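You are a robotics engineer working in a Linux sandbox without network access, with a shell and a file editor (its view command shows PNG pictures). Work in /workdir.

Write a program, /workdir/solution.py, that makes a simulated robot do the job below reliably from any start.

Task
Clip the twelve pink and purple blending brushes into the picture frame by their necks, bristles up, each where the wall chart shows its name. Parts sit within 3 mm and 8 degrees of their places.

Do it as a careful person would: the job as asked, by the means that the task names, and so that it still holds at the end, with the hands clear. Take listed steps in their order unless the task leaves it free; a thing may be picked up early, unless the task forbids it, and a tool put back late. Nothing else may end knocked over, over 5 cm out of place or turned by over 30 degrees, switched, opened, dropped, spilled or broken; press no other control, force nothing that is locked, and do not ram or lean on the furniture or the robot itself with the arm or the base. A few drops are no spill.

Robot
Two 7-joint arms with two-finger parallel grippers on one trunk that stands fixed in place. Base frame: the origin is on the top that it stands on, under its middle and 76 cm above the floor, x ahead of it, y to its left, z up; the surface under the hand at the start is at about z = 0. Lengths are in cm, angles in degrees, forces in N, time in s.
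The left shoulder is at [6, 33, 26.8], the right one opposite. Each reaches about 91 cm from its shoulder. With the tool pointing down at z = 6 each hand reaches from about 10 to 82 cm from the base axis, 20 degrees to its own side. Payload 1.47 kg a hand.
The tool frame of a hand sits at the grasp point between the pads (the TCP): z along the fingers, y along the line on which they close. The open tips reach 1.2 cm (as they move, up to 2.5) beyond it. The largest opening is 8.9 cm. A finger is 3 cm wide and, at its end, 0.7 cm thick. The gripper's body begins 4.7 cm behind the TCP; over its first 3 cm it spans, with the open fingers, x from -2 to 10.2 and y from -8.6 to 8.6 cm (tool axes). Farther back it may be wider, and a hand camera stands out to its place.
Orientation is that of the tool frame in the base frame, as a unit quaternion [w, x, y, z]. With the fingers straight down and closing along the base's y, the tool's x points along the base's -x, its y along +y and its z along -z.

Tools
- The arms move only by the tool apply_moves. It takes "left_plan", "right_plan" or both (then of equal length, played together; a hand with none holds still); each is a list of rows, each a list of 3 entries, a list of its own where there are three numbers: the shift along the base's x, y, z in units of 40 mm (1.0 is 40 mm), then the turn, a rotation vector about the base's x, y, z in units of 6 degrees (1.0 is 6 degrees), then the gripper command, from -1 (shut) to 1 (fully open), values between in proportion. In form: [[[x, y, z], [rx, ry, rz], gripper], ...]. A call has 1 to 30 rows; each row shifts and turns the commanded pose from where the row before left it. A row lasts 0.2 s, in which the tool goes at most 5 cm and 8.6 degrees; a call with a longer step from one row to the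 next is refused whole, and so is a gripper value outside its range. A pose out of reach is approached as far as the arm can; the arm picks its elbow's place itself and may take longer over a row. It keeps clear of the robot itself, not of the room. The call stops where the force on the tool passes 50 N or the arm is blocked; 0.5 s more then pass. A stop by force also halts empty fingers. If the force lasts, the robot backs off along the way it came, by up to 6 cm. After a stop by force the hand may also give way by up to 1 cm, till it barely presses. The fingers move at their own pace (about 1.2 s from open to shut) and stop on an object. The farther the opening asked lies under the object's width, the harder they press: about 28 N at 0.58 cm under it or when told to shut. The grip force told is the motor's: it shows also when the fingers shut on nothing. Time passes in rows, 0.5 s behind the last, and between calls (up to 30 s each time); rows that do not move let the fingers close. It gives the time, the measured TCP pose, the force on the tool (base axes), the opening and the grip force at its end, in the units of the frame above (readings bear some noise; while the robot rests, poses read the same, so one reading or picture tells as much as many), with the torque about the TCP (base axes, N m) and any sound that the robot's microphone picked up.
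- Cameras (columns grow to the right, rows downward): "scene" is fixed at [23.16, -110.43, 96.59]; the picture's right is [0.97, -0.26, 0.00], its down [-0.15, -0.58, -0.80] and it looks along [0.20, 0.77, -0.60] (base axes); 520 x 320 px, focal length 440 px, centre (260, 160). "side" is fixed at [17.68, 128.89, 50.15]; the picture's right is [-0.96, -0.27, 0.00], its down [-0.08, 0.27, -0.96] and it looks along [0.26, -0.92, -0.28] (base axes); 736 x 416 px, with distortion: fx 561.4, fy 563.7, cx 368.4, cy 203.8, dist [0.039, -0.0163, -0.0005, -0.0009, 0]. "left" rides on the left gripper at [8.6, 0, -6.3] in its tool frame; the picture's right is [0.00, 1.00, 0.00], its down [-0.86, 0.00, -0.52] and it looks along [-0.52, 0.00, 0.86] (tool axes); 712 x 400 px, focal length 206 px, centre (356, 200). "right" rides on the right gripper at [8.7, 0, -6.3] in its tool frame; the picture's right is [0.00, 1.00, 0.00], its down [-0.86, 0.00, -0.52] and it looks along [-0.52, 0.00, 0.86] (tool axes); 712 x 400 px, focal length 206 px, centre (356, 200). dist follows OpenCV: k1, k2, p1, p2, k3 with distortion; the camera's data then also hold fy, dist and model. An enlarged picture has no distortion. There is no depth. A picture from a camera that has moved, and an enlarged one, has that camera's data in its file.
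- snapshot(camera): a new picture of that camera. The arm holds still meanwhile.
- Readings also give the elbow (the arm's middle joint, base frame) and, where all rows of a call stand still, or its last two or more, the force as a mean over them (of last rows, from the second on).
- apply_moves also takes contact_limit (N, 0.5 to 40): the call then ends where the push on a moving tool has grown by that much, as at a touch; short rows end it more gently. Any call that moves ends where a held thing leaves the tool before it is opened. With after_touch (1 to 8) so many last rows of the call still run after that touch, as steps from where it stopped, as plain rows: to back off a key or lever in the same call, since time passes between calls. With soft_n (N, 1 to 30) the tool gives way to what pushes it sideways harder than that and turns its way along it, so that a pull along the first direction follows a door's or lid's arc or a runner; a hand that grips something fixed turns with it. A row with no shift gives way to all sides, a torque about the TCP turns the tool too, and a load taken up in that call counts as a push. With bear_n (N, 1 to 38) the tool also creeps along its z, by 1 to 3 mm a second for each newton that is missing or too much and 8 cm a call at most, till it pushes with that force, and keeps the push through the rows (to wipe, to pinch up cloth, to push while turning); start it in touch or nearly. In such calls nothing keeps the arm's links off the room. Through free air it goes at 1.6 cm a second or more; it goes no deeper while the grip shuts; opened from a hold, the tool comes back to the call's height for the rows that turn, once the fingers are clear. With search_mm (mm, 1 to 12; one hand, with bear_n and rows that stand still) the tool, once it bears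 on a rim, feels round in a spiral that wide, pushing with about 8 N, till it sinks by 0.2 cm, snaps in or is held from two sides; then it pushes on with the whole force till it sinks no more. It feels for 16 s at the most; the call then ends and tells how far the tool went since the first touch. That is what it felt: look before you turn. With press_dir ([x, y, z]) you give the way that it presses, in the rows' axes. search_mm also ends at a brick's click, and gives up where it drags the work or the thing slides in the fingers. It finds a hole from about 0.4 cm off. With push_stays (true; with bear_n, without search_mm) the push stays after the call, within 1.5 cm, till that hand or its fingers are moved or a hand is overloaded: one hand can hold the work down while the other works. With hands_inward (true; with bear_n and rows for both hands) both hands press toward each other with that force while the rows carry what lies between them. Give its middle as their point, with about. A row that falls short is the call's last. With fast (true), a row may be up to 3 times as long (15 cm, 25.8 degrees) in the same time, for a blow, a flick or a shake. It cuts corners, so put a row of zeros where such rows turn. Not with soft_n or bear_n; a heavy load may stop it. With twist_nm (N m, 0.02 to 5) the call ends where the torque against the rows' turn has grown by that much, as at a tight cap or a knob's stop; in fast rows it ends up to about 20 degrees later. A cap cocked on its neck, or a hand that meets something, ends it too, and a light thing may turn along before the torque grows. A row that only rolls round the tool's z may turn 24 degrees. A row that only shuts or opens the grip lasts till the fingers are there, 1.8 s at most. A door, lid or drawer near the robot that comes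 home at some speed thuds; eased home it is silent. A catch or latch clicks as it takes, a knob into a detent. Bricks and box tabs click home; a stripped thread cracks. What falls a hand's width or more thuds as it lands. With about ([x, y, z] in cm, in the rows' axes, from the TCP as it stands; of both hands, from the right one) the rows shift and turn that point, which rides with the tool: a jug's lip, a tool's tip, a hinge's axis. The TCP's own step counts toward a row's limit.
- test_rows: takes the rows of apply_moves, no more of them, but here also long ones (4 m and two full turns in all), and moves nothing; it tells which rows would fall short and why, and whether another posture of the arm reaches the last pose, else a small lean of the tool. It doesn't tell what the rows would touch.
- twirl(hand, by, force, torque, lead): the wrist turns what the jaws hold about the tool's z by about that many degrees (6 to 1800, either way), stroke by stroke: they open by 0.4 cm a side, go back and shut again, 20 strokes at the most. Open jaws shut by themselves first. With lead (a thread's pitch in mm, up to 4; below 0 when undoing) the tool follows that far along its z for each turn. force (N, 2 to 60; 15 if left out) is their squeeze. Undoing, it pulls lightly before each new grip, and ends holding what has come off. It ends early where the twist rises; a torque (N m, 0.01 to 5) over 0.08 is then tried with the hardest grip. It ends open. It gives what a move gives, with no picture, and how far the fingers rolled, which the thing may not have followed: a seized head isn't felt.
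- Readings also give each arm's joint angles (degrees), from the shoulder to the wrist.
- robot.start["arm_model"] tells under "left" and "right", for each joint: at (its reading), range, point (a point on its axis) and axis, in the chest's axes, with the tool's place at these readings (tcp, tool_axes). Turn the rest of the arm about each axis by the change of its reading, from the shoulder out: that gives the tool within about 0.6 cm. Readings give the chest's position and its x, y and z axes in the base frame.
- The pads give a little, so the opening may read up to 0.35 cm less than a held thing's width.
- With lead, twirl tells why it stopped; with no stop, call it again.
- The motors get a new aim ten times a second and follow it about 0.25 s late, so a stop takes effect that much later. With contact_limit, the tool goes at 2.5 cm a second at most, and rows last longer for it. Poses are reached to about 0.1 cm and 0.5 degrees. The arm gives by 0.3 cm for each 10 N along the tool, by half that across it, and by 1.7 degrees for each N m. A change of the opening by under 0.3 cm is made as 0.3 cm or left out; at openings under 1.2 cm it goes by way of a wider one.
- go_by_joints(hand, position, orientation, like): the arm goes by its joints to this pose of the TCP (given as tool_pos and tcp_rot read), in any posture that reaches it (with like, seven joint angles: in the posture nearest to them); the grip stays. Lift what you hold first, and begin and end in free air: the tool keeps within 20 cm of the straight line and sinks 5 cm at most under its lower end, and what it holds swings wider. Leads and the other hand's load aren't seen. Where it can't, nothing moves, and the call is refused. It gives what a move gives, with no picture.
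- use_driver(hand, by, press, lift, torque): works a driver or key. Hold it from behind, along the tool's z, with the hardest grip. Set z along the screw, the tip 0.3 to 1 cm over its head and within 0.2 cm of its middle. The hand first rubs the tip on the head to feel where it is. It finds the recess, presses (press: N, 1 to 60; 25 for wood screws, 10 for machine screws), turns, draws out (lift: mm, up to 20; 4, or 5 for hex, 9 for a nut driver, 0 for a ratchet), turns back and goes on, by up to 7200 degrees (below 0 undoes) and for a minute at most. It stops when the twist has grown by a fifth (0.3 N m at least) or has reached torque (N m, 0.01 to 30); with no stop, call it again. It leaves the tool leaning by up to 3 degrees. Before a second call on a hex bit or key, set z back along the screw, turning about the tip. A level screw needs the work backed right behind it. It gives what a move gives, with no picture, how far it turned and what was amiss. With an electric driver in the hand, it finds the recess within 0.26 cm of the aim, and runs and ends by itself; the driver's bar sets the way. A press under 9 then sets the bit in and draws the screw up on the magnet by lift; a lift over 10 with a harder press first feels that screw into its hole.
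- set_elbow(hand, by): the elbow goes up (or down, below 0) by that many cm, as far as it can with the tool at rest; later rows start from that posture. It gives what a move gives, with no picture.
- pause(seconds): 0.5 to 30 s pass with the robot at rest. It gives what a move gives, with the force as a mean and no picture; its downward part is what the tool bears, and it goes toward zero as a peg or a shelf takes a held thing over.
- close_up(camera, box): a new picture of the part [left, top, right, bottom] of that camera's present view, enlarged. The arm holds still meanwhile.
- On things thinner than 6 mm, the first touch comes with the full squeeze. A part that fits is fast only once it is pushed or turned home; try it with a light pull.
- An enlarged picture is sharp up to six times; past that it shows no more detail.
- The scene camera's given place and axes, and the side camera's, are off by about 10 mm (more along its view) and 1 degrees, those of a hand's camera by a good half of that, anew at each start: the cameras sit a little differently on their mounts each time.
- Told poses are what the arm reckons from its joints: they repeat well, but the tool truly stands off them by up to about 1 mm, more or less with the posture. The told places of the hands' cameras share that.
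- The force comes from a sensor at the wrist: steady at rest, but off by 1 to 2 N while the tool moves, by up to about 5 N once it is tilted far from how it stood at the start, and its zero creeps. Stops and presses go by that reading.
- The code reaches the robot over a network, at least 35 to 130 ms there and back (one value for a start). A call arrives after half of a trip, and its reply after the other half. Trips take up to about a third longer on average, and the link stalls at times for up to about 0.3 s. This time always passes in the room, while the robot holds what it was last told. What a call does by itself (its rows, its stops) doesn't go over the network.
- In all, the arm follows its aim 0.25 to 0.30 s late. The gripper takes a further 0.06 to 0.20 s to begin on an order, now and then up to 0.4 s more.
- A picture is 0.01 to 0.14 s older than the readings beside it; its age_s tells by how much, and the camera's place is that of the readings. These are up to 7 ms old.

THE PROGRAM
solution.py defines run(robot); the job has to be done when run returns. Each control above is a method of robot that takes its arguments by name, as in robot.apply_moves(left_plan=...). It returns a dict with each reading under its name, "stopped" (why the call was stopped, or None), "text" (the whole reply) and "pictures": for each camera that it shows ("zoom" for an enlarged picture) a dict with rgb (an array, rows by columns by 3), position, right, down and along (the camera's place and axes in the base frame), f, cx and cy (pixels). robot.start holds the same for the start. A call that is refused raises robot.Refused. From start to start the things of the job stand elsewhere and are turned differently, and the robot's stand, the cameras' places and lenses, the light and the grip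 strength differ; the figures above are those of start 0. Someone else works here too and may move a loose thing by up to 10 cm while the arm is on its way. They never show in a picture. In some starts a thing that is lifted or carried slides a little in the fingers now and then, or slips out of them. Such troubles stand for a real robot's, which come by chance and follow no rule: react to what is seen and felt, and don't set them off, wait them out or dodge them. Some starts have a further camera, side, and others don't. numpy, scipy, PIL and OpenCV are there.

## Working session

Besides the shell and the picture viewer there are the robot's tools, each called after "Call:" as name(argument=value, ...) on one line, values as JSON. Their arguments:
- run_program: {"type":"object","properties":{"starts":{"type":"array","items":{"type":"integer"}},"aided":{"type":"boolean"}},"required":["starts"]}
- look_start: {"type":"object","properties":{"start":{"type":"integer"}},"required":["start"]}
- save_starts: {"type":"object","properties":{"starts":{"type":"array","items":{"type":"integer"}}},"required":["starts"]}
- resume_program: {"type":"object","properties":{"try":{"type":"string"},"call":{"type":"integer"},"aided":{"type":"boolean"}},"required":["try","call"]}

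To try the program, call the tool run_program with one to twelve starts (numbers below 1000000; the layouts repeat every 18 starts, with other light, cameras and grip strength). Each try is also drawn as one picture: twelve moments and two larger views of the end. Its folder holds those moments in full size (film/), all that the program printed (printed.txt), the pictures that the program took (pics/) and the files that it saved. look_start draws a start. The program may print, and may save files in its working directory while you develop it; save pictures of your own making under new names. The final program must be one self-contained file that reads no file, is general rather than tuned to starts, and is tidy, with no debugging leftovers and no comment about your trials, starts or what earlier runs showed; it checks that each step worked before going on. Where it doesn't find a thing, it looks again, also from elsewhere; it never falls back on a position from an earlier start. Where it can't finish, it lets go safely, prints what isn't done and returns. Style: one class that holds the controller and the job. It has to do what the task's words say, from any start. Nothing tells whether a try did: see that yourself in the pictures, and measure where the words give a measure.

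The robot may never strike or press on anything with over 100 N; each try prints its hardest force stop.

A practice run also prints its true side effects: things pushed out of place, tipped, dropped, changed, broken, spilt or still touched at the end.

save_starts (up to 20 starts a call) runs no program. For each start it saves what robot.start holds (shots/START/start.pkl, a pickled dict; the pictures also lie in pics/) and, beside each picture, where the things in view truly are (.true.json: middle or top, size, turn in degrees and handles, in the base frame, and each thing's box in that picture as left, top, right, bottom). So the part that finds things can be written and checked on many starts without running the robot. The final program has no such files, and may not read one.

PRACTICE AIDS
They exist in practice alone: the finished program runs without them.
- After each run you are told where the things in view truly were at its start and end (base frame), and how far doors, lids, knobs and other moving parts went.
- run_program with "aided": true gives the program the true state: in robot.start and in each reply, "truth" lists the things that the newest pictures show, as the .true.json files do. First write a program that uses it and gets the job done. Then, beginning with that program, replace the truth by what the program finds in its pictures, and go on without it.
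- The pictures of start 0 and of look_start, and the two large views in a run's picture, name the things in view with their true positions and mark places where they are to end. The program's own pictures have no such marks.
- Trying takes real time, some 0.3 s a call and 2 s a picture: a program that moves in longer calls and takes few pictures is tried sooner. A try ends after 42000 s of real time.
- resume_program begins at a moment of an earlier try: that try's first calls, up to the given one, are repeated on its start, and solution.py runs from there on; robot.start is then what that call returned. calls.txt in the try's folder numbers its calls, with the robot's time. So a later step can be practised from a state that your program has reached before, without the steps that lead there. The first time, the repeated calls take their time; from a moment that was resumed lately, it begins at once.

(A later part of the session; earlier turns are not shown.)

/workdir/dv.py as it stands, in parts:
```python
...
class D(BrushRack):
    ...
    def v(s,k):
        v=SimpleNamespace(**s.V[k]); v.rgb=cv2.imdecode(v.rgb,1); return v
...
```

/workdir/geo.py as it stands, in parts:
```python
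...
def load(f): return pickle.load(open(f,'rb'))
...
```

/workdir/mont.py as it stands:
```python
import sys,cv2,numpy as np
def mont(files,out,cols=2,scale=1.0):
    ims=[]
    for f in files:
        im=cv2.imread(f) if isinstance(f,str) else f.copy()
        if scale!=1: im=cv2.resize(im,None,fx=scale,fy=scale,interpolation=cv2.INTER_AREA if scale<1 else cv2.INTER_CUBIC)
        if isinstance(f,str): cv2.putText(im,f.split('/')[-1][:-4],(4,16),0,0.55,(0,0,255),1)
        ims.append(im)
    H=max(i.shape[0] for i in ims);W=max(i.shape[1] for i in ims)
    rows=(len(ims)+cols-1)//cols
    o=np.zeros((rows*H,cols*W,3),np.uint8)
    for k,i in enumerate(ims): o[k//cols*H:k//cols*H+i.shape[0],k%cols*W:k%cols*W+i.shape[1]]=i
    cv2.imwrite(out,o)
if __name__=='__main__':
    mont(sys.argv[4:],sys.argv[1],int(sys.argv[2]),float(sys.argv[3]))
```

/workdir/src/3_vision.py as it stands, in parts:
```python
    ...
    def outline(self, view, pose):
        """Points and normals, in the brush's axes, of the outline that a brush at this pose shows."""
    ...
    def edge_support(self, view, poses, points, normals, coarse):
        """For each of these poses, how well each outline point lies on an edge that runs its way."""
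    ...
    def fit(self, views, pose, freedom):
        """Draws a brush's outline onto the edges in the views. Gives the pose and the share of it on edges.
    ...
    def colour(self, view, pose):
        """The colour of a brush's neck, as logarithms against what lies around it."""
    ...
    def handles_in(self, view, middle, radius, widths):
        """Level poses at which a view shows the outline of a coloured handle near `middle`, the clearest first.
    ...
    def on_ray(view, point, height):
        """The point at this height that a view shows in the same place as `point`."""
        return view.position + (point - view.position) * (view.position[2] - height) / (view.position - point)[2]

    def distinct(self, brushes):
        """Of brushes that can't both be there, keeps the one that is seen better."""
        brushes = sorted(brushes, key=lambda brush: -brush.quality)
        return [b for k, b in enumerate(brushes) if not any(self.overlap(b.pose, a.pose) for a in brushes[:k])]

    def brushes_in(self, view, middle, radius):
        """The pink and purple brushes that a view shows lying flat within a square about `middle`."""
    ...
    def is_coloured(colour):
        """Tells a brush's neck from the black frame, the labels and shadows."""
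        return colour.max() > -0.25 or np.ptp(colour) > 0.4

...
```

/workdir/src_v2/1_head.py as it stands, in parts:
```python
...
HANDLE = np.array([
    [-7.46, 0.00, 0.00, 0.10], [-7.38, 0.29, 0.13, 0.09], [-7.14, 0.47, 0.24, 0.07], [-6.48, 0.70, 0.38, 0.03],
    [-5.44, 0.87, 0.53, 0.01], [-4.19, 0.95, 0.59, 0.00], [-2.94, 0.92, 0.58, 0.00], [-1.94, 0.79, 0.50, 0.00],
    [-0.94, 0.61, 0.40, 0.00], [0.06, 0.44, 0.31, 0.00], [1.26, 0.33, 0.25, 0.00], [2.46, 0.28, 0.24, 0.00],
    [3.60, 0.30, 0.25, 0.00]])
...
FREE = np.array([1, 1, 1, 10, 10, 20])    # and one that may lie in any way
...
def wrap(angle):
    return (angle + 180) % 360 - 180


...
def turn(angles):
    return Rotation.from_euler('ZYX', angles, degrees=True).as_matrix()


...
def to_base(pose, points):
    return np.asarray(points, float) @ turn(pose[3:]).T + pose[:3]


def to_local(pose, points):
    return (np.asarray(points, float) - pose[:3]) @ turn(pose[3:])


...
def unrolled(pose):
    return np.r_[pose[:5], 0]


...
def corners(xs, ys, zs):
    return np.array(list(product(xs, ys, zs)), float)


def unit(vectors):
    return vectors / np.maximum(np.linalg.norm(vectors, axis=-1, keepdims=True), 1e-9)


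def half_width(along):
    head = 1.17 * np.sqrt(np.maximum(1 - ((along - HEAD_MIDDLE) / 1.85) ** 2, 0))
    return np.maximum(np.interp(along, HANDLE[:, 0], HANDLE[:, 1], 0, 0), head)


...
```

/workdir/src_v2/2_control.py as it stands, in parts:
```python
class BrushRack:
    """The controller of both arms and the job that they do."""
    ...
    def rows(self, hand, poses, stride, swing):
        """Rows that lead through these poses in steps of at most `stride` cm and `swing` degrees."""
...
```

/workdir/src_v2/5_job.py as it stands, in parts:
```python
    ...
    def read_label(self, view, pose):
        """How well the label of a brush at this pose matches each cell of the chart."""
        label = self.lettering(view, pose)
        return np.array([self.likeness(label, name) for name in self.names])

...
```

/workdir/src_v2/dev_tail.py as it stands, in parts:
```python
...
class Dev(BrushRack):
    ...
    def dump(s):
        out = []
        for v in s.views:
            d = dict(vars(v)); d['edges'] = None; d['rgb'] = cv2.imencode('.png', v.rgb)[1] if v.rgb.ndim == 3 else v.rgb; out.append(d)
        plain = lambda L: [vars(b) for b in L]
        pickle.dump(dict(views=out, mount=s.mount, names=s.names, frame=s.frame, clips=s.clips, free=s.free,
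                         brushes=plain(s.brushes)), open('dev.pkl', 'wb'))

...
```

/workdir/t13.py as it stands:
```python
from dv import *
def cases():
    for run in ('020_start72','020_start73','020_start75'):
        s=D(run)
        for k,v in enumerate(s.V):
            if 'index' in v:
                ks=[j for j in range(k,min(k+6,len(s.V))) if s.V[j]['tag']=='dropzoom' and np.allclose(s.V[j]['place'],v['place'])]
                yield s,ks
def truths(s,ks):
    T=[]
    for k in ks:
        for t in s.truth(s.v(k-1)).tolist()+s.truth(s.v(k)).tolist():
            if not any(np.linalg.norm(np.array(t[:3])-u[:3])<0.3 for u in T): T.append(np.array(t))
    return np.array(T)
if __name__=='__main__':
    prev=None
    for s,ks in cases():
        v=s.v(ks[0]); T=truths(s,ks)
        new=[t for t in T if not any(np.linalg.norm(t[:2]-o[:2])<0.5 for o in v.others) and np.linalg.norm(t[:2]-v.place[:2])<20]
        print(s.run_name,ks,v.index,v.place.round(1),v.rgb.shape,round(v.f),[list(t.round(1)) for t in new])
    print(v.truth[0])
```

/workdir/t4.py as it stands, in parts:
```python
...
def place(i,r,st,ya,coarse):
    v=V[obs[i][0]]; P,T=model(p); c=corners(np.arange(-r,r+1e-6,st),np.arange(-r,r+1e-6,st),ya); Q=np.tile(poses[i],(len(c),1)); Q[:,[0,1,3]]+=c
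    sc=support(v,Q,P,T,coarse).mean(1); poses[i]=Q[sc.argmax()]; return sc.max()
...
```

```bash
cd /workdir && cat > tmp/tumble.py <<'E'
def raise_along_rays(self, views, view, pose):
    """Of the poses that look like this one in a view, the one that all the views support best, and its score."""
    ends = to_base(pose, [[-5, 0, 0], [2, 0, 0]])
    poses = []
    for low, rise in product(np.arange(0.5, 4.0, 0.25), np.arange(-3, 3.1, 0.3)):
        tail, neck = self.on_ray(view, ends[0], low), self.on_ray(view, ends[1], low + rise)
        x, y, z = way = unit(neck - tail)
        if 0.4 < low + rise < 4.5:
            poses.append(np.r_[(tail + neck) / 2 + 1.5 * way, np.degrees([np.arctan2(y, x), -np.arcsin(z)]), 0])
    poses = np.array(poses)
    score = self.support(views, pose + [0,0,0,0,0,45], poses + [0,0,0,0,0,45], 3.5)
    return poses[score.argmax()], score.max()

def support(self, views, pose, poses, upto=9):
    score = np.zeros(len(poses))
    for view in views:
        points, normals = self.outline(view, pose)
        keep = points[:, 0] < upto
        if keep.sum() > 20:
            score += self.edge_support(view, poses, points[keep], normals[keep], True).mean(1) / len(views)
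    return score

def tumbled_in(self, views, middle, radius):
    rough = [self.raise_along_rays(views, view, pose) for view in views
             for pose in self.handles_in(view, middle, radius, HANDLE[:, 1:3].mean(1))[:25]]
    rough.sort(key=lambda r: -r[1])
    found = []
    changes = np.array(list(product(np.arange(-1.2, 1.3, 0.2), [-0.15, 0, 0.15], [-0.25, 0, 0.25], [-2, 0, 2], [-3, 0, 3], [0])))
    for pose, score in rough[:24]:
        if any(b.quality > 0.45 and self.overlap(pose, b.pose) for b in found):
            continue
        options = []
        for roll in range(-150, 181, 30):
            start = np.r_[pose[:5], roll]
            poses = np.c_[to_base(pose, changes[:, :3]), start[3:] + changes[:, 3:]]
            s = self.support(views, start, poses)
            options.append((s.max(), poses[s.argmax()]))
        options.sort(key=lambda o: -o[0])
        fits = [self.fit(views, p, FREE) for _, p in options[:4]]
        pose, quality = max(fits, key=lambda f: f[1])
        found.append(SimpleNamespace(pose=pose, quality=quality, fits=fits, score=score, colour=np.median([self.colour(v, pose) for v in views], 0)))
    return self.distinct([b for b in found if b.quality > 0.2])

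def overlap(pose, other):
    x, y, z = to_local(unrolled(other), to_base(pose, corners(np.linspace(-7, 7, 15), [0], [0]))).T
    return (np.hypot(y, 1.3 * z) < np.where(np.abs(x) < 7.45, half_width(x) + 0.45, 0)).mean() > 0.35
BrushRack.raise_along_rays, BrushRack.support, BrushRack.tumbled_in, BrushRack.overlap = raise_along_rays, support, tumbled_in, staticmethod(overlap)
E
cat > t15.py <<'E'
from t13 import *
exec(open('tmp/tumble.py').read())
cv2.setNumThreads(1)
ims=[]; R=[]
C=list(cases()); part=int(sys.argv[1])
for n,(s,ks) in enumerate(C):
    if n%2!=part: continue
    V=[s.v(k) for k in ks]; v=V[0]; T=truths(s,ks); t0=time.time()
    new=[t for t in T if not any(np.linalg.norm(t[:2]-o[:2])<0.5 for o in v.others) and np.abs(t[:2]-v.place[:2]).max()<11]
    F=s.tumbled_in(V,v.place,12); R.append((n,F))
    print(n,s.run_name[4:],ks[0],round(time.time()-t0,1))
    used=[]
    for b in F:
        c=to_base(b.pose,[0,0,0.62]); t=T[np.linalg.norm(T[:,:3]-c,axis=1).argmin()]; tilt=np.degrees(np.arccos(turn(b.pose[3:])[2,2]))
        e=np.r_[to_local(np.r_[t[:4],0,0],c),wrap(b.pose[3]-t[3]),tilt-t[4]]
        isnew=any(t is u or np.allclose(t,u) for u in new); ok=np.linalg.norm(e[:3])<1.5 and abs(e[3])<15
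        if ok: used.append(t)
        if isnew and ok or not ok: print('    ','NEW' if ok else 'FALSE',b.pose.round(1),'q',round(b.quality,2),'err',e.round(1),'alt',[(int(p[5]),round(q,2)) for p,q in b.fits])
        elif np.linalg.norm(e[:3])>0.5 or abs(e[4])>12: print('     old',b.pose.round(1),round(b.quality,2),e.round(1))
    for t in new:
        if not any(np.allclose(t,u) for u in used): print('     MISSED',t)
pickle.dump(R,open(f'tmp/tum{part}.pkl','wb'))
E
(python t15.py 0 > tmp/a0.txt 2>&1 & python t15.py 1 > tmp/a1.txt 2>&1; wait); cat tmp/a0.txt tmp/a1.txt | sed 's/np.float64//g'
```

```text
0 start72 55 27.2
     NEW [ 39.4  12.9   2.  -10.9   3.9  17.1] q 0.65 err [-0.  -0.1 -0.   0.1 -2.5] alt [(17, (0.65)), (148, (0.5)), (14, (0.65)), (132, (0.47))]
     FALSE [ 40.   16.2   3.5   8.4   1.  -62.3] q 0.32 err [-0.3  4.   1.2 19.4 42.3] alt [(-91, (0.23)), (107, (0.27)), (-62, (0.32)), (-2, (0.28))]
     FALSE [ 35.6  13.5   1.  166.1  13.3  91.5] q 0.26 err [ -3.8   0.6  -1.6 177.1  71.5] alt [(91, (0.26)), (65, (0.21)), (112, (0.23)), (-89, (0.19))]
     FALSE [  36.5   15.8    2.5 -165.4   -7.8   56.2] q 0.23 err [  -3.6    2.9    0.3 -154.4   36.5] alt [(56, (0.23)), (94, (0.21)), (-119, (0.23)), (-91, (0.22))]
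     FALSE [ 30.8   9.2   3.1 -93.7   7.5   2.5] q 0.21 err [ -7.8  -5.2   1.1 -82.7 -12.1] alt [(26, (0.18)), (-147, (0.15)), (2, (0.21)), (-114, (0.2))]
2 start72 69 21.5
     NEW [ 48.9 -18.2   0.5 -18.3  -0.7  -2.5] q 0.6 err [-0.   0.  -0.  -0.3  2.6] alt [(-2, (0.6)), (10, (0.6)), (179, (0.5)), (159, (0.45))]
     FALSE [  44.4   -9.2    1.3 -180.1    3.7 -116.3] q 0.37 err [  -6.8    6.6   -0.1 -162.1  116.3] alt [(59, (0.31)), (78, (0.29)), (-116, (0.37)), (-101, (0.25))]
     FALSE [ 40.1  -9.3   0.4  -0.2   3.1 122.6] q 0.27 err [  8.7   6.8  -1.1  -9.2 122.5] alt [(122, (0.27)), (94, (0.25)), (-54, (0.23)), (-94, (0.24))]
     FALSE [  45.6  -17.9    1.3  157.1   11.1 -147.5] q 0.25 err [ -3.1  -1.   -0.5 175.1 145.8] alt [(-147, (0.25)), (-59, (0.2)), (178, (0.21)), (0, (0.18))]
     FALSE [ 47.5 -18.6   3.3 -27.3 -30.   52.4] q 0.23 err [-1.5 -1.3  2.4 -9.3 58.1] alt [(52, (0.23)), (-129, (0.21)), (37, (0.2)), (-157, (0.21))]
     FALSE [ 44.8 -17.9   2.3 153.4  13.3 149.9] q 0.21 err [ -3.8  -0.6   0.5 171.4 147.3] alt [(149, (0.21)), (-58, (0.17)), (-5, (0.19)), (-92, (0.17))]
4 start72 83 15.8
     NEW [ 39.4  12.9   2.  -11.3   4.7  16.4] q 0.65 err [ 0.  -0.1 -0.  -0.3 -3. ] alt [(16, (0.65)), (11, (0.59)), (56, (0.41)), (108, (0.46))]
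     NEW [ 44.4  22.6   1.4 -18.6  -8.1  13. ] q 0.52 err [ 0.1 -0.2  0.1  0.4  4.2] alt [(9, (0.51)), (12, (0.52)), (-12, (0.48)), (171, (0.48))]
     FALSE [  40.1   17.     2.6 -177.4   -9.9  -53.6] q 0.36 err [   0.     3.8    0.4 -166.4   34.2] alt [(-94, (0.35)), (-53, (0.36)), (-126, (0.3)), (85, (0.32))]
     FALSE [ 52.   21.2   1.8 152.5  -6.8 -97.1] q 0.21 err [  7.8   0.5  -0.2 171.5  86.1] alt [(-121, (0.2)), (-97, (0.21)), (63, (0.18)), (88, (0.19))]
6 start73 55 31.1
     NEW [46.  25.8  1.6 -1.2  0.5 17.2] q 0.53 err [-0.1  0.1  0.  -0.2 -5.8] alt [(17, (0.53)), (7, (0.49)), (-162, (0.48)), (176, (0.42))]
     FALSE [ 49.8  26.8   3.6  -4.5 -19.8 121.7] q 0.36 err [ 3.8  0.8  1.1 -3.5 96.6] alt [(-57, (0.36)), (-100, (0.34)), (121, (0.36)), (81, (0.31))]
     FALSE [  42.7   26.6    3.5 -178.8  -16.3 -129.4] q 0.36 err [  -3.5    0.5    0.9 -177.8  104.5] alt [(97, (0.28)), (23, (0.29)), (52, (0.34)), (-129, (0.36))]
     NEW [ 45.6  26.4   3.4  -5.7  -5.6 120.4] q 0.34 err [-0.5  0.4  0.9 -4.7 97.2] alt [(120, (0.34)), (168, (0.33)), (94, (0.33)), (182, (0.27))]
     FALSE [ 43.3  27.1   0.8  -3.1   9.4 -55.1] q 0.33 err [-2.7  2.  -1.1 -2.1 32.6] alt [(-55, (0.33)), (-91, (0.31)), (124, (0.29)), (89, (0.28))]
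     FALSE [ 39.9  25.9   0.9 -15.3   0.8  79.4] q 0.22 err [ -6.3  -0.3  -1.2 -14.3  56.4] alt [(79, (0.22)), (121, (0.22)), (55, (0.21)), (-84, (0.2))]
     FALSE [  45.9   31.4    0.8   28.7   11.4 -125.8] q 0.22 err [ -0.7   6.3  -1.8  29.7 101.9] alt [(36, (0.19)), (-125, (0.22)), (-146, (0.17)), (55, (0.19))]
8 start73 69 15.8
     NEW [ 54.2  37.1   0.4 -12.3   0.5   4.3] q 0.55 err [-0.1  0.1 -0.2  0.7  4.3] alt [(4, (0.55)), (184, (0.5)), (9, (0.51)), (-164, (0.46))]
     NEW [41.  33.8  0.6  1.3  0.2  0.6] q 0.53 err [-0.2  0.1  0.   0.3  0.7] alt [(0, (0.53)), (157, (0.39)), (172, (0.4)), (15, (0.42))]
     NEW [46.1 25.8  1.5 -1.3  1.2 10.4] q 0.53 err [  0.    0.2   0.   -1.3 -11.5] alt [(3, (0.52)), (10, (0.53)), (178, (0.49)), (-21, (0.4))]
     FALSE [ 38.6  27.1   3.  181.7   2.4 -90.9] q 0.3 err [  -7.4    1.     0.9 -178.3   68.9] alt [(-90, (0.3)), (-55, (0.29)), (91, (0.27)), (-120, (0.22))]
10 start73 84 21.6
     NEW [ 47.3  15.4   1.6 -30.4  -0.1   7.9] q 0.57 err [-0.1 -0.   0.1  0.6  7.9] alt [(-3, (0.55)), (177, (0.47)), (7, (0.57)), (161, (0.41))]
     NEW [46.  25.8  1.8 -0.7 -0.3 22.8] q 0.56 err [-0.1  0.   0.2 -0.7  0.8] alt [(22, (0.56)), (7, (0.44)), (-152, (0.48)), (177, (0.36))]
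     FALSE [  46.6   26.2    3.6 -170.5  -17.    55.2] q 0.38 err [   0.5    1.3    1.8 -170.5   34.9] alt [(55, (0.38)), (31, (0.28)), (-114, (0.37)), (-89, (0.29))]
     FALSE [  49.3   26.3    1.1 -176.8    2.8   66.2] q 0.31 err [   3.2    1.4   -0.8 -176.8   44.2] alt [(66, (0.31)), (89, (0.28)), (31, (0.25)), (-112, (0.23))]
     FALSE [ 52.4  26.1   4.    1.7 -13.4 -62.9] q 0.29 err [ 6.2  1.1  2.2  1.7 41.7] alt [(-93, (0.28)), (-62, (0.29)), (35, (0.28)), (125, (0.21))]
     FALSE [  41.7   26.3    2.6 -176.4   -2.8   67.6] q 0.29 err [  -4.5    1.3    0.7 -176.4   45.6] alt [(67, (0.29)), (-4, (0.28)), (20, (0.24)), (91, (0.26))]
     FALSE [  39.1   25.9    3.4  177.5   10.5 -111.5] q 0.25 err [ -7.   -0.2   1.1 177.5  89.1] alt [(68, (0.23)), (25, (0.24)), (88, (0.22)), (-111, (0.25))]
12 start75 39 14.0
     NEW [41.5 10.7  2.2 31.7  5.4 -0.6] q 0.7 err [-0.1  0.1  0.1 -0.3 -0.6] alt [(0, (0.7)), (-21, (0.55)), (21, (0.48)), (180, (0.55))]
     FALSE [  41.1    9.9    3.8 -152.5  -11.3   90.6] q 0.21 err [ -0.9   0.2   1.1 175.5  84.6] alt [(90, (0.21)), (56, (0.18)), (-100, (0.15)), (-122, (0.14))]
14 start75 53 11.6
     NEW [ 35.2  30.8   1.1  28.9  -1.6 -95.5] q 0.69 err [-0.2  0.1  0.1 -0.1  5.5] alt [(-95, (0.69)), (-69, (0.55)), (-27, (0.52)), (85, (0.32))]
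     FALSE [38.7 21.9  2.9 -0.8  2.7 80. ] q 0.27 err [ -1.8 -10.6   2.  -29.8 -10. ] alt [(79, (0.27)), (-92, (0.21)), (127, (0.23)), (60, (0.24))]
     FALSE [  28.7   22.4    0.7 -175.2   -5.5   61.4] q 0.26 err [ -9.7  -4.3  -0.  155.8 -28.5] alt [(61, (0.26)), (97, (0.21)), (26, (0.23)), (111, (0.22))]
     FALSE [ 30.1   9.7   2.4 -92.7   9.8  63. ] q 0.2 err [ -10.9    5.5    0.  -124.7   57.5] alt [(-106, (0.2)), (63, (0.2)), (-92, (0.2)), (90, (0.18))]
     FALSE [  32.1   29.3    1.9 -149.2    3.7 -123.1] q 0.2 err [  -3.6   -0.9    0.6 -178.2   33. ] alt [(-123, (0.2)), (-95, (0.19)), (-143, (0.19)), (-67, (0.18))]
16 start75 67 22.8
     NEW [ 43.4   2.6   2.1  32.6  -4.1 166.8] q 0.68 err [-0.  -0.1 -0.3 -0.4 -5.8] alt [(168, (0.66)), (166, (0.68)), (77, (0.56)), (73, (0.54))]
     NEW [ 48.7 -15.6   0.4  19.6  -0.2  -0.2] q 0.62 err [-0.  -0.  -0.1  0.6  0.3] alt [(0, (0.62)), (155, (0.49)), (176, (0.45)), (-15, (0.56))]
     FALSE [47.9 -4.2  1.3 -2.6 -3.6 97.1] q 0.47 err [ -0.4  -8.6  -0.6 -35.6 -74.9] alt [(120, (0.45)), (97, (0.47)), (-91, (0.36)), (-60, (0.32))]
     FALSE [ 38.   -6.7   2.6 -19.5 -21.8 -95.2] q 0.22 err [ 3.5 -0.8  0.4 18.5 11.8] alt [(3, (0.19)), (-153, (0.19)), (179, (0.2)), (-95, (0.22))]
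     FALSE [  43.9    1.6    3.6 -143.8  -10.8   33.1] q 0.21 err [  -0.2   -0.7    2.3 -176.8 -137.4] alt [(-127, (0.21)), (56, (0.2)), (33, (0.21)), (80, (0.21))]
1 start72 62 12.4
     NEW [ 37.   38.3   0.5 -11.3  -0.4  -0.4] q 0.73 err [ 0.  -0.1 -0.  -0.3  0.5] alt [(0, (0.73)), (177, (0.62)), (2, (0.72)), (150, (0.48))]
     NEW [ 35.9  44.7   1.1  26.9  -8.1 178.6] q 0.47 err [-0.1 -0.1 -0.1 -0.1 -1.2] alt [(178, (0.47)), (150, (0.38)), (121, (0.36)), (-6, (0.36))]
3 start72 76 19.7
     NEW [37.8  4.7  2.1 25.  -2.4 98.7] q 0.64 err [-0.1  0.  -0.   0.   2.6] alt [(98, (0.64)), (100, (0.63)), (59, (0.42)), (45, (0.41))]
     NEW [ 39.3  12.9   2.1 -11.8   3.4  14. ] q 0.62 err [-0.1 -0.1  0.1 -0.8 -5.6] alt [(14, (0.62)), (24, (0.57)), (-146, (0.44)), (154, (0.43))]
     FALSE [ 40.9  15.8   3.    7.7   0.7 -90.7] q 0.32 err [ 0.7  3.8  0.4 18.7 70.7] alt [(-69, (0.25)), (-144, (0.24)), (129, (0.3)), (-90, (0.32))]
     FALSE [ 36.6  14.    2.3 -18.1 -13.1 -66.3] q 0.27 err [-3.   1.2 -0.1 -7.1 47. ] alt [(-75, (0.27)), (-66, (0.27)), (88, (0.21)), (-33, (0.21))]
5 start72 90 22.4
     NEW [  46.4    7.4    2.    49.1   -0.8 -100.7] q 0.72 err [-0.1 -0.  -0.   0.1  3.7] alt [(-100, (0.72)), (-103, (0.71)), (-81, (0.61)), (78, (0.37))]
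     old [ 39.4  12.9   2.  -12.1   1.9   6.6] 0.63 [  0.   -0.    0.   -1.1 -13.1]
     FALSE [ 47.7  -9.1   2.2   4.7 -12.8  54.8] q 0.43 err [-3.9  7.8  1.3 22.7 55.8] alt [(54, (0.43)), (-121, (0.37)), (91, (0.4)), (40, (0.41))]
     FALSE [  40.1    5.9    1.5 -154.7   -5.   -91.9] q 0.26 err [   2.5   -0.1   -0.5 -179.7   -4.1] alt [(-91, (0.26)), (68, (0.21)), (-102, (0.24)), (86, (0.23))]
     FALSE [  38.5    4.9    2.2 -162.5    1.8    3.9] q 0.23 err [  0.6   0.4   0.9 172.5 -91.7] alt [(50, (0.17)), (-25, (0.22)), (3, (0.23)), (151, (0.22))]
7 start73 62 22.8
     NEW [ 35.2 -12.3   0.4  -0.3   0.5   1.5] q 0.62 err [-0.   0.1 -0.2  0.7  1.5] alt [(1, (0.62)), (185, (0.44)), (-36, (0.44)), (14, (0.5))]
     NEW [33.5 -9.7  0.4  6.4  0.1 13.4] q 0.58 err [-0.1  0.  -0.2  0.4 10.4] alt [(3, (0.55)), (13, (0.58)), (-149, (0.47)), (185, (0.49))]
     old [ 32.1 -20.6   3.    4.3 -23.2 175.5] 0.31 [ -0.5  -0.    1.3   0.3 156.4]
9 start73 76 19.6
     NEW [ 35.2 -12.3   0.5  -1.1   0.8  -2.4] q 0.69 err [-0.   0.1 -0.1 -0.1  2.5] alt [(-2, (0.69)), (35, (0.54)), (45, (0.55)), (115, (0.55))]
     NEW [ 43.4  -5.9   0.8 -11.3   0.2  60.7] q 0.67 err [-0.1  0.1 -0.1 -0.3 -1.3] alt [(60, (0.67)), (83, (0.56)), (98, (0.52)), (-125, (0.28))]
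     FALSE [ 39.7   0.9   1.  178.7   5.5 -98.1] q 0.42 err [  -4.9    5.9   -0.2 -170.3   36.1] alt [(53, (0.37)), (69, (0.38)), (-123, (0.38)), (-98, (0.42))]
11 start73 91 26.8
     NEW [ 35.2 -12.3   0.6  -0.9   0.2  -1.2] q 0.67 err [ 0.   0.1 -0.   0.1  1.2] alt [(-1, (0.67)), (27, (0.52)), (151, (0.51)), (44, (0.46))]
     NEW [ 39.   -8.    2.5  -0.2   6.3 180.7] q 0.64 err [-0.   0.1 -0.   0.8 -0.3] alt [(180, (0.64)), (-6, (0.51)), (-24, (0.43)), (159, (0.42))]
     NEW [ 43.5  -5.9   0.9 -11.4   0.2  59.2] q 0.6 err [-0.1  0.1  0.  -0.4 -2.8] alt [(59, (0.6)), (78, (0.54)), (113, (0.41)), (-91, (0.28))]
     NEW [33.6 -9.8  0.7  5.3 -0.5  4.5] q 0.52 err [-0.   0.   0.2 -0.7  4.6] alt [(4, (0.52)), (180, (0.42)), (161, (0.44)), (-22, (0.4))]
     old [ 32.3  -7.6   1.2   9.1  -6.7 177.8] 0.42 [  0.    0.1  -0.6   1.1 173. ]
13 start75 46 19.1
     NEW [ 35.5  -3.8   2.  -38.   -4.4 -77.7] q 0.51 err [-0.  -0.  -0.1 -0.  -5.2] alt [(-86, (0.51)), (-113, (0.43)), (-77, (0.51)), (94, (0.29))]
     FALSE [ 40.5  -4.2   1.5 181.1  -6.4 -91.4] q 0.4 err [   4.5    1.6   -0.8 -140.9    8.4] alt [(-91, (0.4)), (-58, (0.37)), (93, (0.33)), (-119, (0.35))]
     FALSE [ 39.2  -4.7   3.4 -10.8 -35.7 -90.4] q 0.23 err [ 3.2  1.5  1.2 27.2  7.3] alt [(-90, (0.23)), (-58, (0.22)), (-116, (0.2)), (91, (0.21))]
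     FALSE [  36.    -6.7    0.5  165.7    2.6 -159.7] q 0.23 err [   2.3   -2.8   -2.3 -156.3   76.6] alt [(-56, (0.19)), (-90, (0.19)), (-159, (0.23)), (89, (0.21))]
15 start75 60 26.5
     NEW [41.5 10.7  2.2 31.8  5.6  0.4] q 0.7 err [-0.1  0.1  0.1 -0.2 -0.4] alt [(0, (0.7)), (-3, (0.7)), (-122, (0.46)), (183, (0.43))]
     NEW [ 43.3   2.6   2.5  33.   -3.3 165.6] q 0.68 err [-0.1 -0.   0.1  0.  -6.7] alt [(170, (0.67)), (-167, (0.6)), (165, (0.68)), (35, (0.41))]
     NEW [  35.4   -3.8    2.1  -37.9   -7.8 -109.6] q 0.41 err [-0.1 -0.2 -0.3  0.1 26.4] alt [(-109, (0.41)), (-85, (0.35)), (-160, (0.4)), (-65, (0.35))]
     FALSE [  40.2   -4.3    1.7 -179.3   -1.2  -59.3] q 0.36 err [   4.4    1.5   -0.2 -141.3  -23.7] alt [(-59, (0.36)), (-84, (0.34)), (119, (0.3)), (96, (0.3))]
     NEW [  41.5   10.4    2.6   22.2  -11.8 -124.6] q 0.33 err [ -0.2   0.3  -0.4  -9.8 117.8] alt [(-124, (0.33)), (-141, (0.26)), (53, (0.23)), (24, (0.24))]
     FALSE [  37.9    9.4    1.6 -145.3  -14.4 -118.5] q 0.23 err [  -4.     0.4   -1.4 -177.3  111.5] alt [(62, (0.22)), (-118, (0.23)), (80, (0.19)), (-100, (0.18))]
     FALSE [ 38.   -6.6   2.9 -25.1 -14.6  64. ] q 0.21 err [  3.7  -1.8   1.   12.9 -18.1] alt [(92, (0.2)), (-156, (0.16)), (-108, (0.19)), (64, (0.21))]
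17 start75 74 17.7
     NEW [45.8 29.4  0.6 -8.4  0.3  7.8] q 0.57 err [-0.1 -0.1  0.1  0.6  7.8] alt [(7, (0.57)), (24, (0.45)), (176, (0.46)), (-21, (0.46))]
     FALSE [ 50.1  22.2   2.7  -2.3   2.1 -89.5] q 0.27 err [ 5.3 -5.9  1.5  6.7 89.5] alt [(94, (0.24)), (56, (0.26)), (-89, (0.27)), (-128, (0.25))]
     FALSE [  36.8   31.8    1.2 -154.    14.1   64.2] q 0.2 err [  1.7  -0.    0.4 176.  -24.9] alt [(64, (0.2)), (-114, (0.16)), (-99, (0.16)), (77, (0.19))]
```

```bash
cd /workdir && cat > t16.py <<'E'
from t13 import *
R=dict(pickle.load(open('tmp/tum0.pkl','rb'))+pickle.load(open('tmp/tum1.pkl','rb')))
for n,(s,ks) in enumerate(cases()):
    V=[s.v(k) for k in ks]; v=V[0]; T=truths(s,ks)
    print(n,'idx',v.index,v.colour)
    for b in R[n]:
        c=to_base(b.pose,[0,0,0.62]); t=T[np.linalg.norm(T[:,:3]-c,axis=1).argmin()]
        e=np.r_[to_local(np.r_[t[:4],0,0],c),wrap(b.pose[3]-t[3])]; ok=np.linalg.norm(e[:3])<0.6 and abs(e[3])<5
        old=any(np.linalg.norm(t[:2]-o[:2])<0.5 for o in v.others)
        d=b.colour-v.colour
        if b.quality>0.35 and not(ok and old) and (not ok or np.linalg.norm(d-d.mean())<0.25): print('     ','T' if ok else 'F',b.pose.round(),round(b.quality,2),'d',d,'hue',np.linalg.norm(d-d.mean()).round(2),'grey',d.mean().round(2),s.is_coloured(b.colour))
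E
python t16.py
```

```text
0 idx 0 [ 0.06 -0.27 -0.3 ]
      T [ 39.  13.   2. -11.   4.  17.] 0.65 d [ 0.16 -0.01 -0.07] hue 0.17 grey 0.02 True
1 idx 2 [0.17 0.12 0.11]
      T [ 36.  45.   1.  27.  -8. 179.] 0.47 d [-0.14 -0.22 -0.21] hue 0.06 grey -0.19 True
2 idx 11 [-0.73 -1.27 -0.21]
      T [ 49. -18.   1. -18.  -1.  -2.] 0.6 d [0.16 0.13 0.15] hue 0.02 grey 0.15 True
      F [  44.   -9.    1. -180.    4. -116.] 0.37 d [ 0.09  0.69 -0.25] hue 0.67 grey 0.18 False
3 idx 3 [0.14 0.   0.13]
      T [38.  5.  2. 25. -2. 99.] 0.64 d [0.11 0.02 0.06] hue 0.07 grey 0.06 True
4 idx 1 [ 0.11 -0.12 -0.17]
      T [ 39.  13.   2. -11.   5.  16.] 0.65 d [0.25 0.06 0.03] hue 0.17 grey 0.11 True
      T [ 44.  23.   1. -19.  -8.  13.] 0.52 d [-0.06 -0.13 -0.15] hue 0.07 grey -0.12 True
      F [  40.   17.    3. -177.  -10.  -54.] 0.36 d [-1.65 -1.37 -1.25] hue 0.29 grey -1.42 False
5 idx 9 [-0.27 -0.5   0.05]
      T [  46.    7.    2.   49.   -1. -101.] 0.72 d [-0.07 -0.1  -0.05] hue 0.03 grey -0.07 True
      F [ 48.  -9.   2.   5. -13.  55.] 0.43 d [-0.87 -0.59 -1.1 ] hue 0.37 grey -0.85 False
6 idx 0 [ 0.14 -0.24 -0.28]
      T [46. 26.  2. -1.  1. 17.] 0.53 d [ 0.08 -0.06 -0.11] hue 0.14 grey -0.03 True
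      F [ 50.  27.   4.  -4. -20. 122.] 0.36 d [-1.3  -0.84 -0.66] hue 0.47 grey -0.94 False
      F [  43.   27.    4. -179.  -16. -129.] 0.36 d [-0.95 -0.46 -0.25] hue 0.51 grey -0.55 False
7 idx 10 [-0.35 -0.71 -0.05]
8 idx 2 [0.19 0.09 0.08]
      T [41. 34.  1.  1.  0.  1.] 0.53 d [-0.02 -0.    0.01] hue 0.02 grey -0.01 True
9 idx 11 [-0.56 -0.94 -0.11]
      T [ 35. -12.   1.  -1.   1.  -2.] 0.69 d [ 0.2  -0.03  0.1 ] hue 0.16 grey 0.09 True
      T [ 43.  -6.   1. -11.   0.  61.] 0.67 d [0.11 0.15 0.08] hue 0.05 grey 0.11 True
      F [ 40.   1.   1. 179.   6. -98.] 0.42 d [-0.26  0.2  -0.47] hue 0.48 grey -0.17 False
10 idx 1 [ 0.14 -0.11 -0.17]
      T [ 47.  15.   2. -30.  -0.   8.] 0.57 d [0.16 0.1  0.07] hue 0.07 grey 0.11 True
      T [46. 26.  2. -1. -0. 23.] 0.56 d [ 0.09 -0.17 -0.21] hue 0.23 grey -0.1 True
      F [  47.   26.    4. -170.  -17.   55.] 0.38 d [-1.41 -1.28 -1.11] hue 0.21 grey -1.27 False
11 idx 9 [-0.2  -0.41  0.09]
      T [ 39.  -8.   3.  -0.   6. 181.] 0.64 d [0.21 0.23 0.17] hue 0.05 grey 0.2 True
      F [ 32.  -8.   1.   9.  -7. 178.] 0.42 d [0.26 0.32 0.11] hue 0.15 grey 0.23 True
12 idx 0 [ 0.08 -0.29 -0.33]
      T [42. 11.  2. 32.  5. -1.] 0.7 d [0.22 0.16 0.13] hue 0.07 grey 0.17 True
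13 idx 10 [-0.44 -1.01 -0.04]
      T [ 35.  -4.   2. -38.  -4. -78.] 0.51 d [0.25 0.23 0.19] hue 0.04 grey 0.22 True
      F [ 40.  -4.   1. 181.  -6. -91.] 0.4 d [-0.51  0.2  -0.6 ] hue 0.62 grey -0.3 False
14 idx 2 [0.18 0.1  0.12]
      T [ 35.  31.   1.  29.  -2. -96.] 0.69 d [-0.25 -0.33 -0.4 ] hue 0.1 grey -0.33 True
15 idx 11 [-0.54 -0.78 -0.12]
      F [  40.   -4.    2. -179.   -1.  -59.] 0.36 d [-0.52 -0.18 -0.74] hue 0.4 grey -0.48 False
16 idx 3 [0.2  0.03 0.2 ]
      T [ 49. -16.   0.  20.  -0.  -0.] 0.62 d [-0.06 -0.09 -0.02] hue 0.04 grey -0.06 True
      F [48. -4.  1. -3. -4. 97.] 0.47 d [-0.81 -0.49 -0.47] hue 0.27 grey -0.59 False
17 idx 1 [ 0.13 -0.12 -0.17]
      T [46. 29.  1. -8.  0.  8.] 0.57 d [-0.04 -0.05 -0.08] hue 0.03 grey -0.06 True
```

```bash
cd /workdir && cat > t17.py <<'E'
from dv import *
cv2.setNumThreads(1)
from collections import defaultdict
for run in sys.argv[1:]:
    s=D(run); rows=defaultdict(list); wide=None; F=[]
    for k,v in enumerate(s.V):
        if v['tag'].startswith('look_at<look_around'):
            wide=k; F=None
        elif v['tag'].startswith('look_around'):
            w=s.v(wide); z=s.v(k)
            if w.frame.ndim: s.frame=w.frame
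            ray=z.axes@np.r_[(np.array(z.rgb.shape[1::-1])/2-z.centre)/z.f,1]; c=z.position+ray*(1-z.position[2])/ray[2]
            if F is None: F=s.brushes_in(w,w.position,20)
            if not F: continue
            b=min(F,key=lambda b:np.linalg.norm(to_base(b.pose,[-3.5,0,0])[:2]-c[:2]))
            if np.linalg.norm(to_base(b.pose,[-3.5,0,0])[:2]-c[:2])>1.5: continue
            r=s.read_label(z,b.pose); rows[r.argmax()].append((np.sort(r)[-1].round(2),np.sort(r)[-2].round(2),b.colour.round(1)))
    print(run)
    for i in sorted(rows): print('  ',i,' | '.join(f'{a:.2f} {b:.2f} {c}' for a,b,c in rows[i]))
E
(python t17.py 019_start55 019_start57 019_start65 > tmp/a0.txt 2>&1 & python t17.py 019_start58 019_start59 020_start73 > tmp/a1.txt 2>&1; wait); cat tmp/a0.txt tmp/a1.txt | cut -c1-230
```

```text
019_start55
   0 0.78 0.45 [ 0.1 -0.3 -0.3]
   1 0.77 0.54 [ 0.2 -0.1 -0.1]
   2 0.74 0.58 [0.2 0.  0. ]
   3 0.75 0.41 [0.2 0.  0.1]
   4 0.80 0.45 [0.2 0.  0.1]
   5 0.77 0.45 [0.2 0.  0.1]
   6 0.79 0.49 [-0.1 -1.  -0.6] | 0.78 0.49 [-0.1 -1.  -0.6]
   7 0.79 0.60 [-0.1 -1.3 -0.5]
   8 0.77 0.53 [0.2 0.1 0.2]
   9 0.78 0.53 [-0.2 -0.4  0.1]
   10 0.76 0.45 [-0.4 -0.9  0. ]
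   11 0.56 0.51 [-0.1 -1.  -0.9] | 0.79 0.52 [-0.7 -1.1 -0.1]
019_start57
   0 0.77 0.45 [ 0.  -0.3 -0.3]
   1 0.77 0.52 [ 0.1 -0.1 -0.1]
   2 0.74 0.58 [0.2 0.1 0.1]
   3 0.82 0.41 [0.1 0.  0.1]
   4 0.79 0.44 [ 0.1 -0.   0.1]
   5 0.76 0.40 [ 0.1 -0.1  0.1]
   6 0.79 0.51 [-0.2 -1.  -0.7]
   7 0.76 0.58 [-0.1 -1.4 -0.5]
   8 0.70 0.51 [ 0.1 -0.   0.1]
   9 0.74 0.49 [-0.2 -0.5  0. ]
   10 0.75 0.44 [-0.4 -0.9 -0. ]
   11 0.57 0.51 [-0.1 -0.8 -0.7] | 0.80 0.49 [-0.7 -1.1 -0.2]
019_start65
   0 0.76 0.47 [ 0.1 -0.3 -0.3]
   1 0.77 0.54 [ 0.2 -0.1 -0.1]
   2 0.75 0.58 [0.3 0.2 0.2] | 0.75 0.59 [0.2 0.1 0. ]
   3 0.80 0.40 [ 0.1 -0.   0.1]
   4 0.79 0.42 [ 0.1 -0.   0.1]
   5 0.80 0.43 [ 0.1 -0.   0.1]
   8 0.76 0.53 [0.2 0.  0.1]
   9 0.74 0.49 [-0.2 -0.4  0.1]
   10 0.72 0.44 [-0.5 -1.1 -0.1]
   11 0.59 0.52 [-0.1 -1.  -0.9] | 0.79 0.46 [-0.6 -1.1 -0.1]
019_start58
   0 0.75 0.44 [ 0.2 -0.2 -0.2]
   1 0.68 0.52 [ 0.2 -0.1 -0.1]
   2 0.67 0.57 [0.3 0.1 0.2] | 0.71 0.59 [0.1 0.  0. ] | 0.69 0.59 [0.1 0.  0. ]
   3 0.79 0.41 [ 0.1 -0.   0.1]
   4 0.79 0.44 [ 0.1 -0.1  0.1]
   5 0.76 0.42 [ 0.1 -0.1  0.1]
   6 0.78 0.49 [-0.2 -0.9 -0.6]
   7 0.74 0.57 [-0.1 -1.2 -0.5]
   8 0.77 0.54 [ 0.1 -0.1  0.1] | 0.72 0.53 [ 0.  -0.2 -0. ]
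   9 0.74 0.49 [-0.3 -0.5  0. ]
   10 0.72 0.40 [-0.4 -1.  -0. ]
   11 0.54 0.50 [-0.1 -0.7 -0.6] | 0.79 0.47 [-0.7 -1.1 -0.2]
Traceback (most recent call last):
  File "/workdir/t17.py", line 5, in <module>
    s=D(run); rows=defaultdict(list); wide=None; F=[]
  File "/workdir/dv.py", line 9, in __init__
    P=pickle.load(open(f'/workdir/runs/{run}/dev.pkl','rb')); s.run_name=run
                  ~~~~^^^^^^^^^^^^^^^^^^^^^^^^^^^^^^^^^^^^^
FileNotFoundError: [Errno 2] No such file or directory: '/workdir/runs/019_start59/dev.pkl'
```

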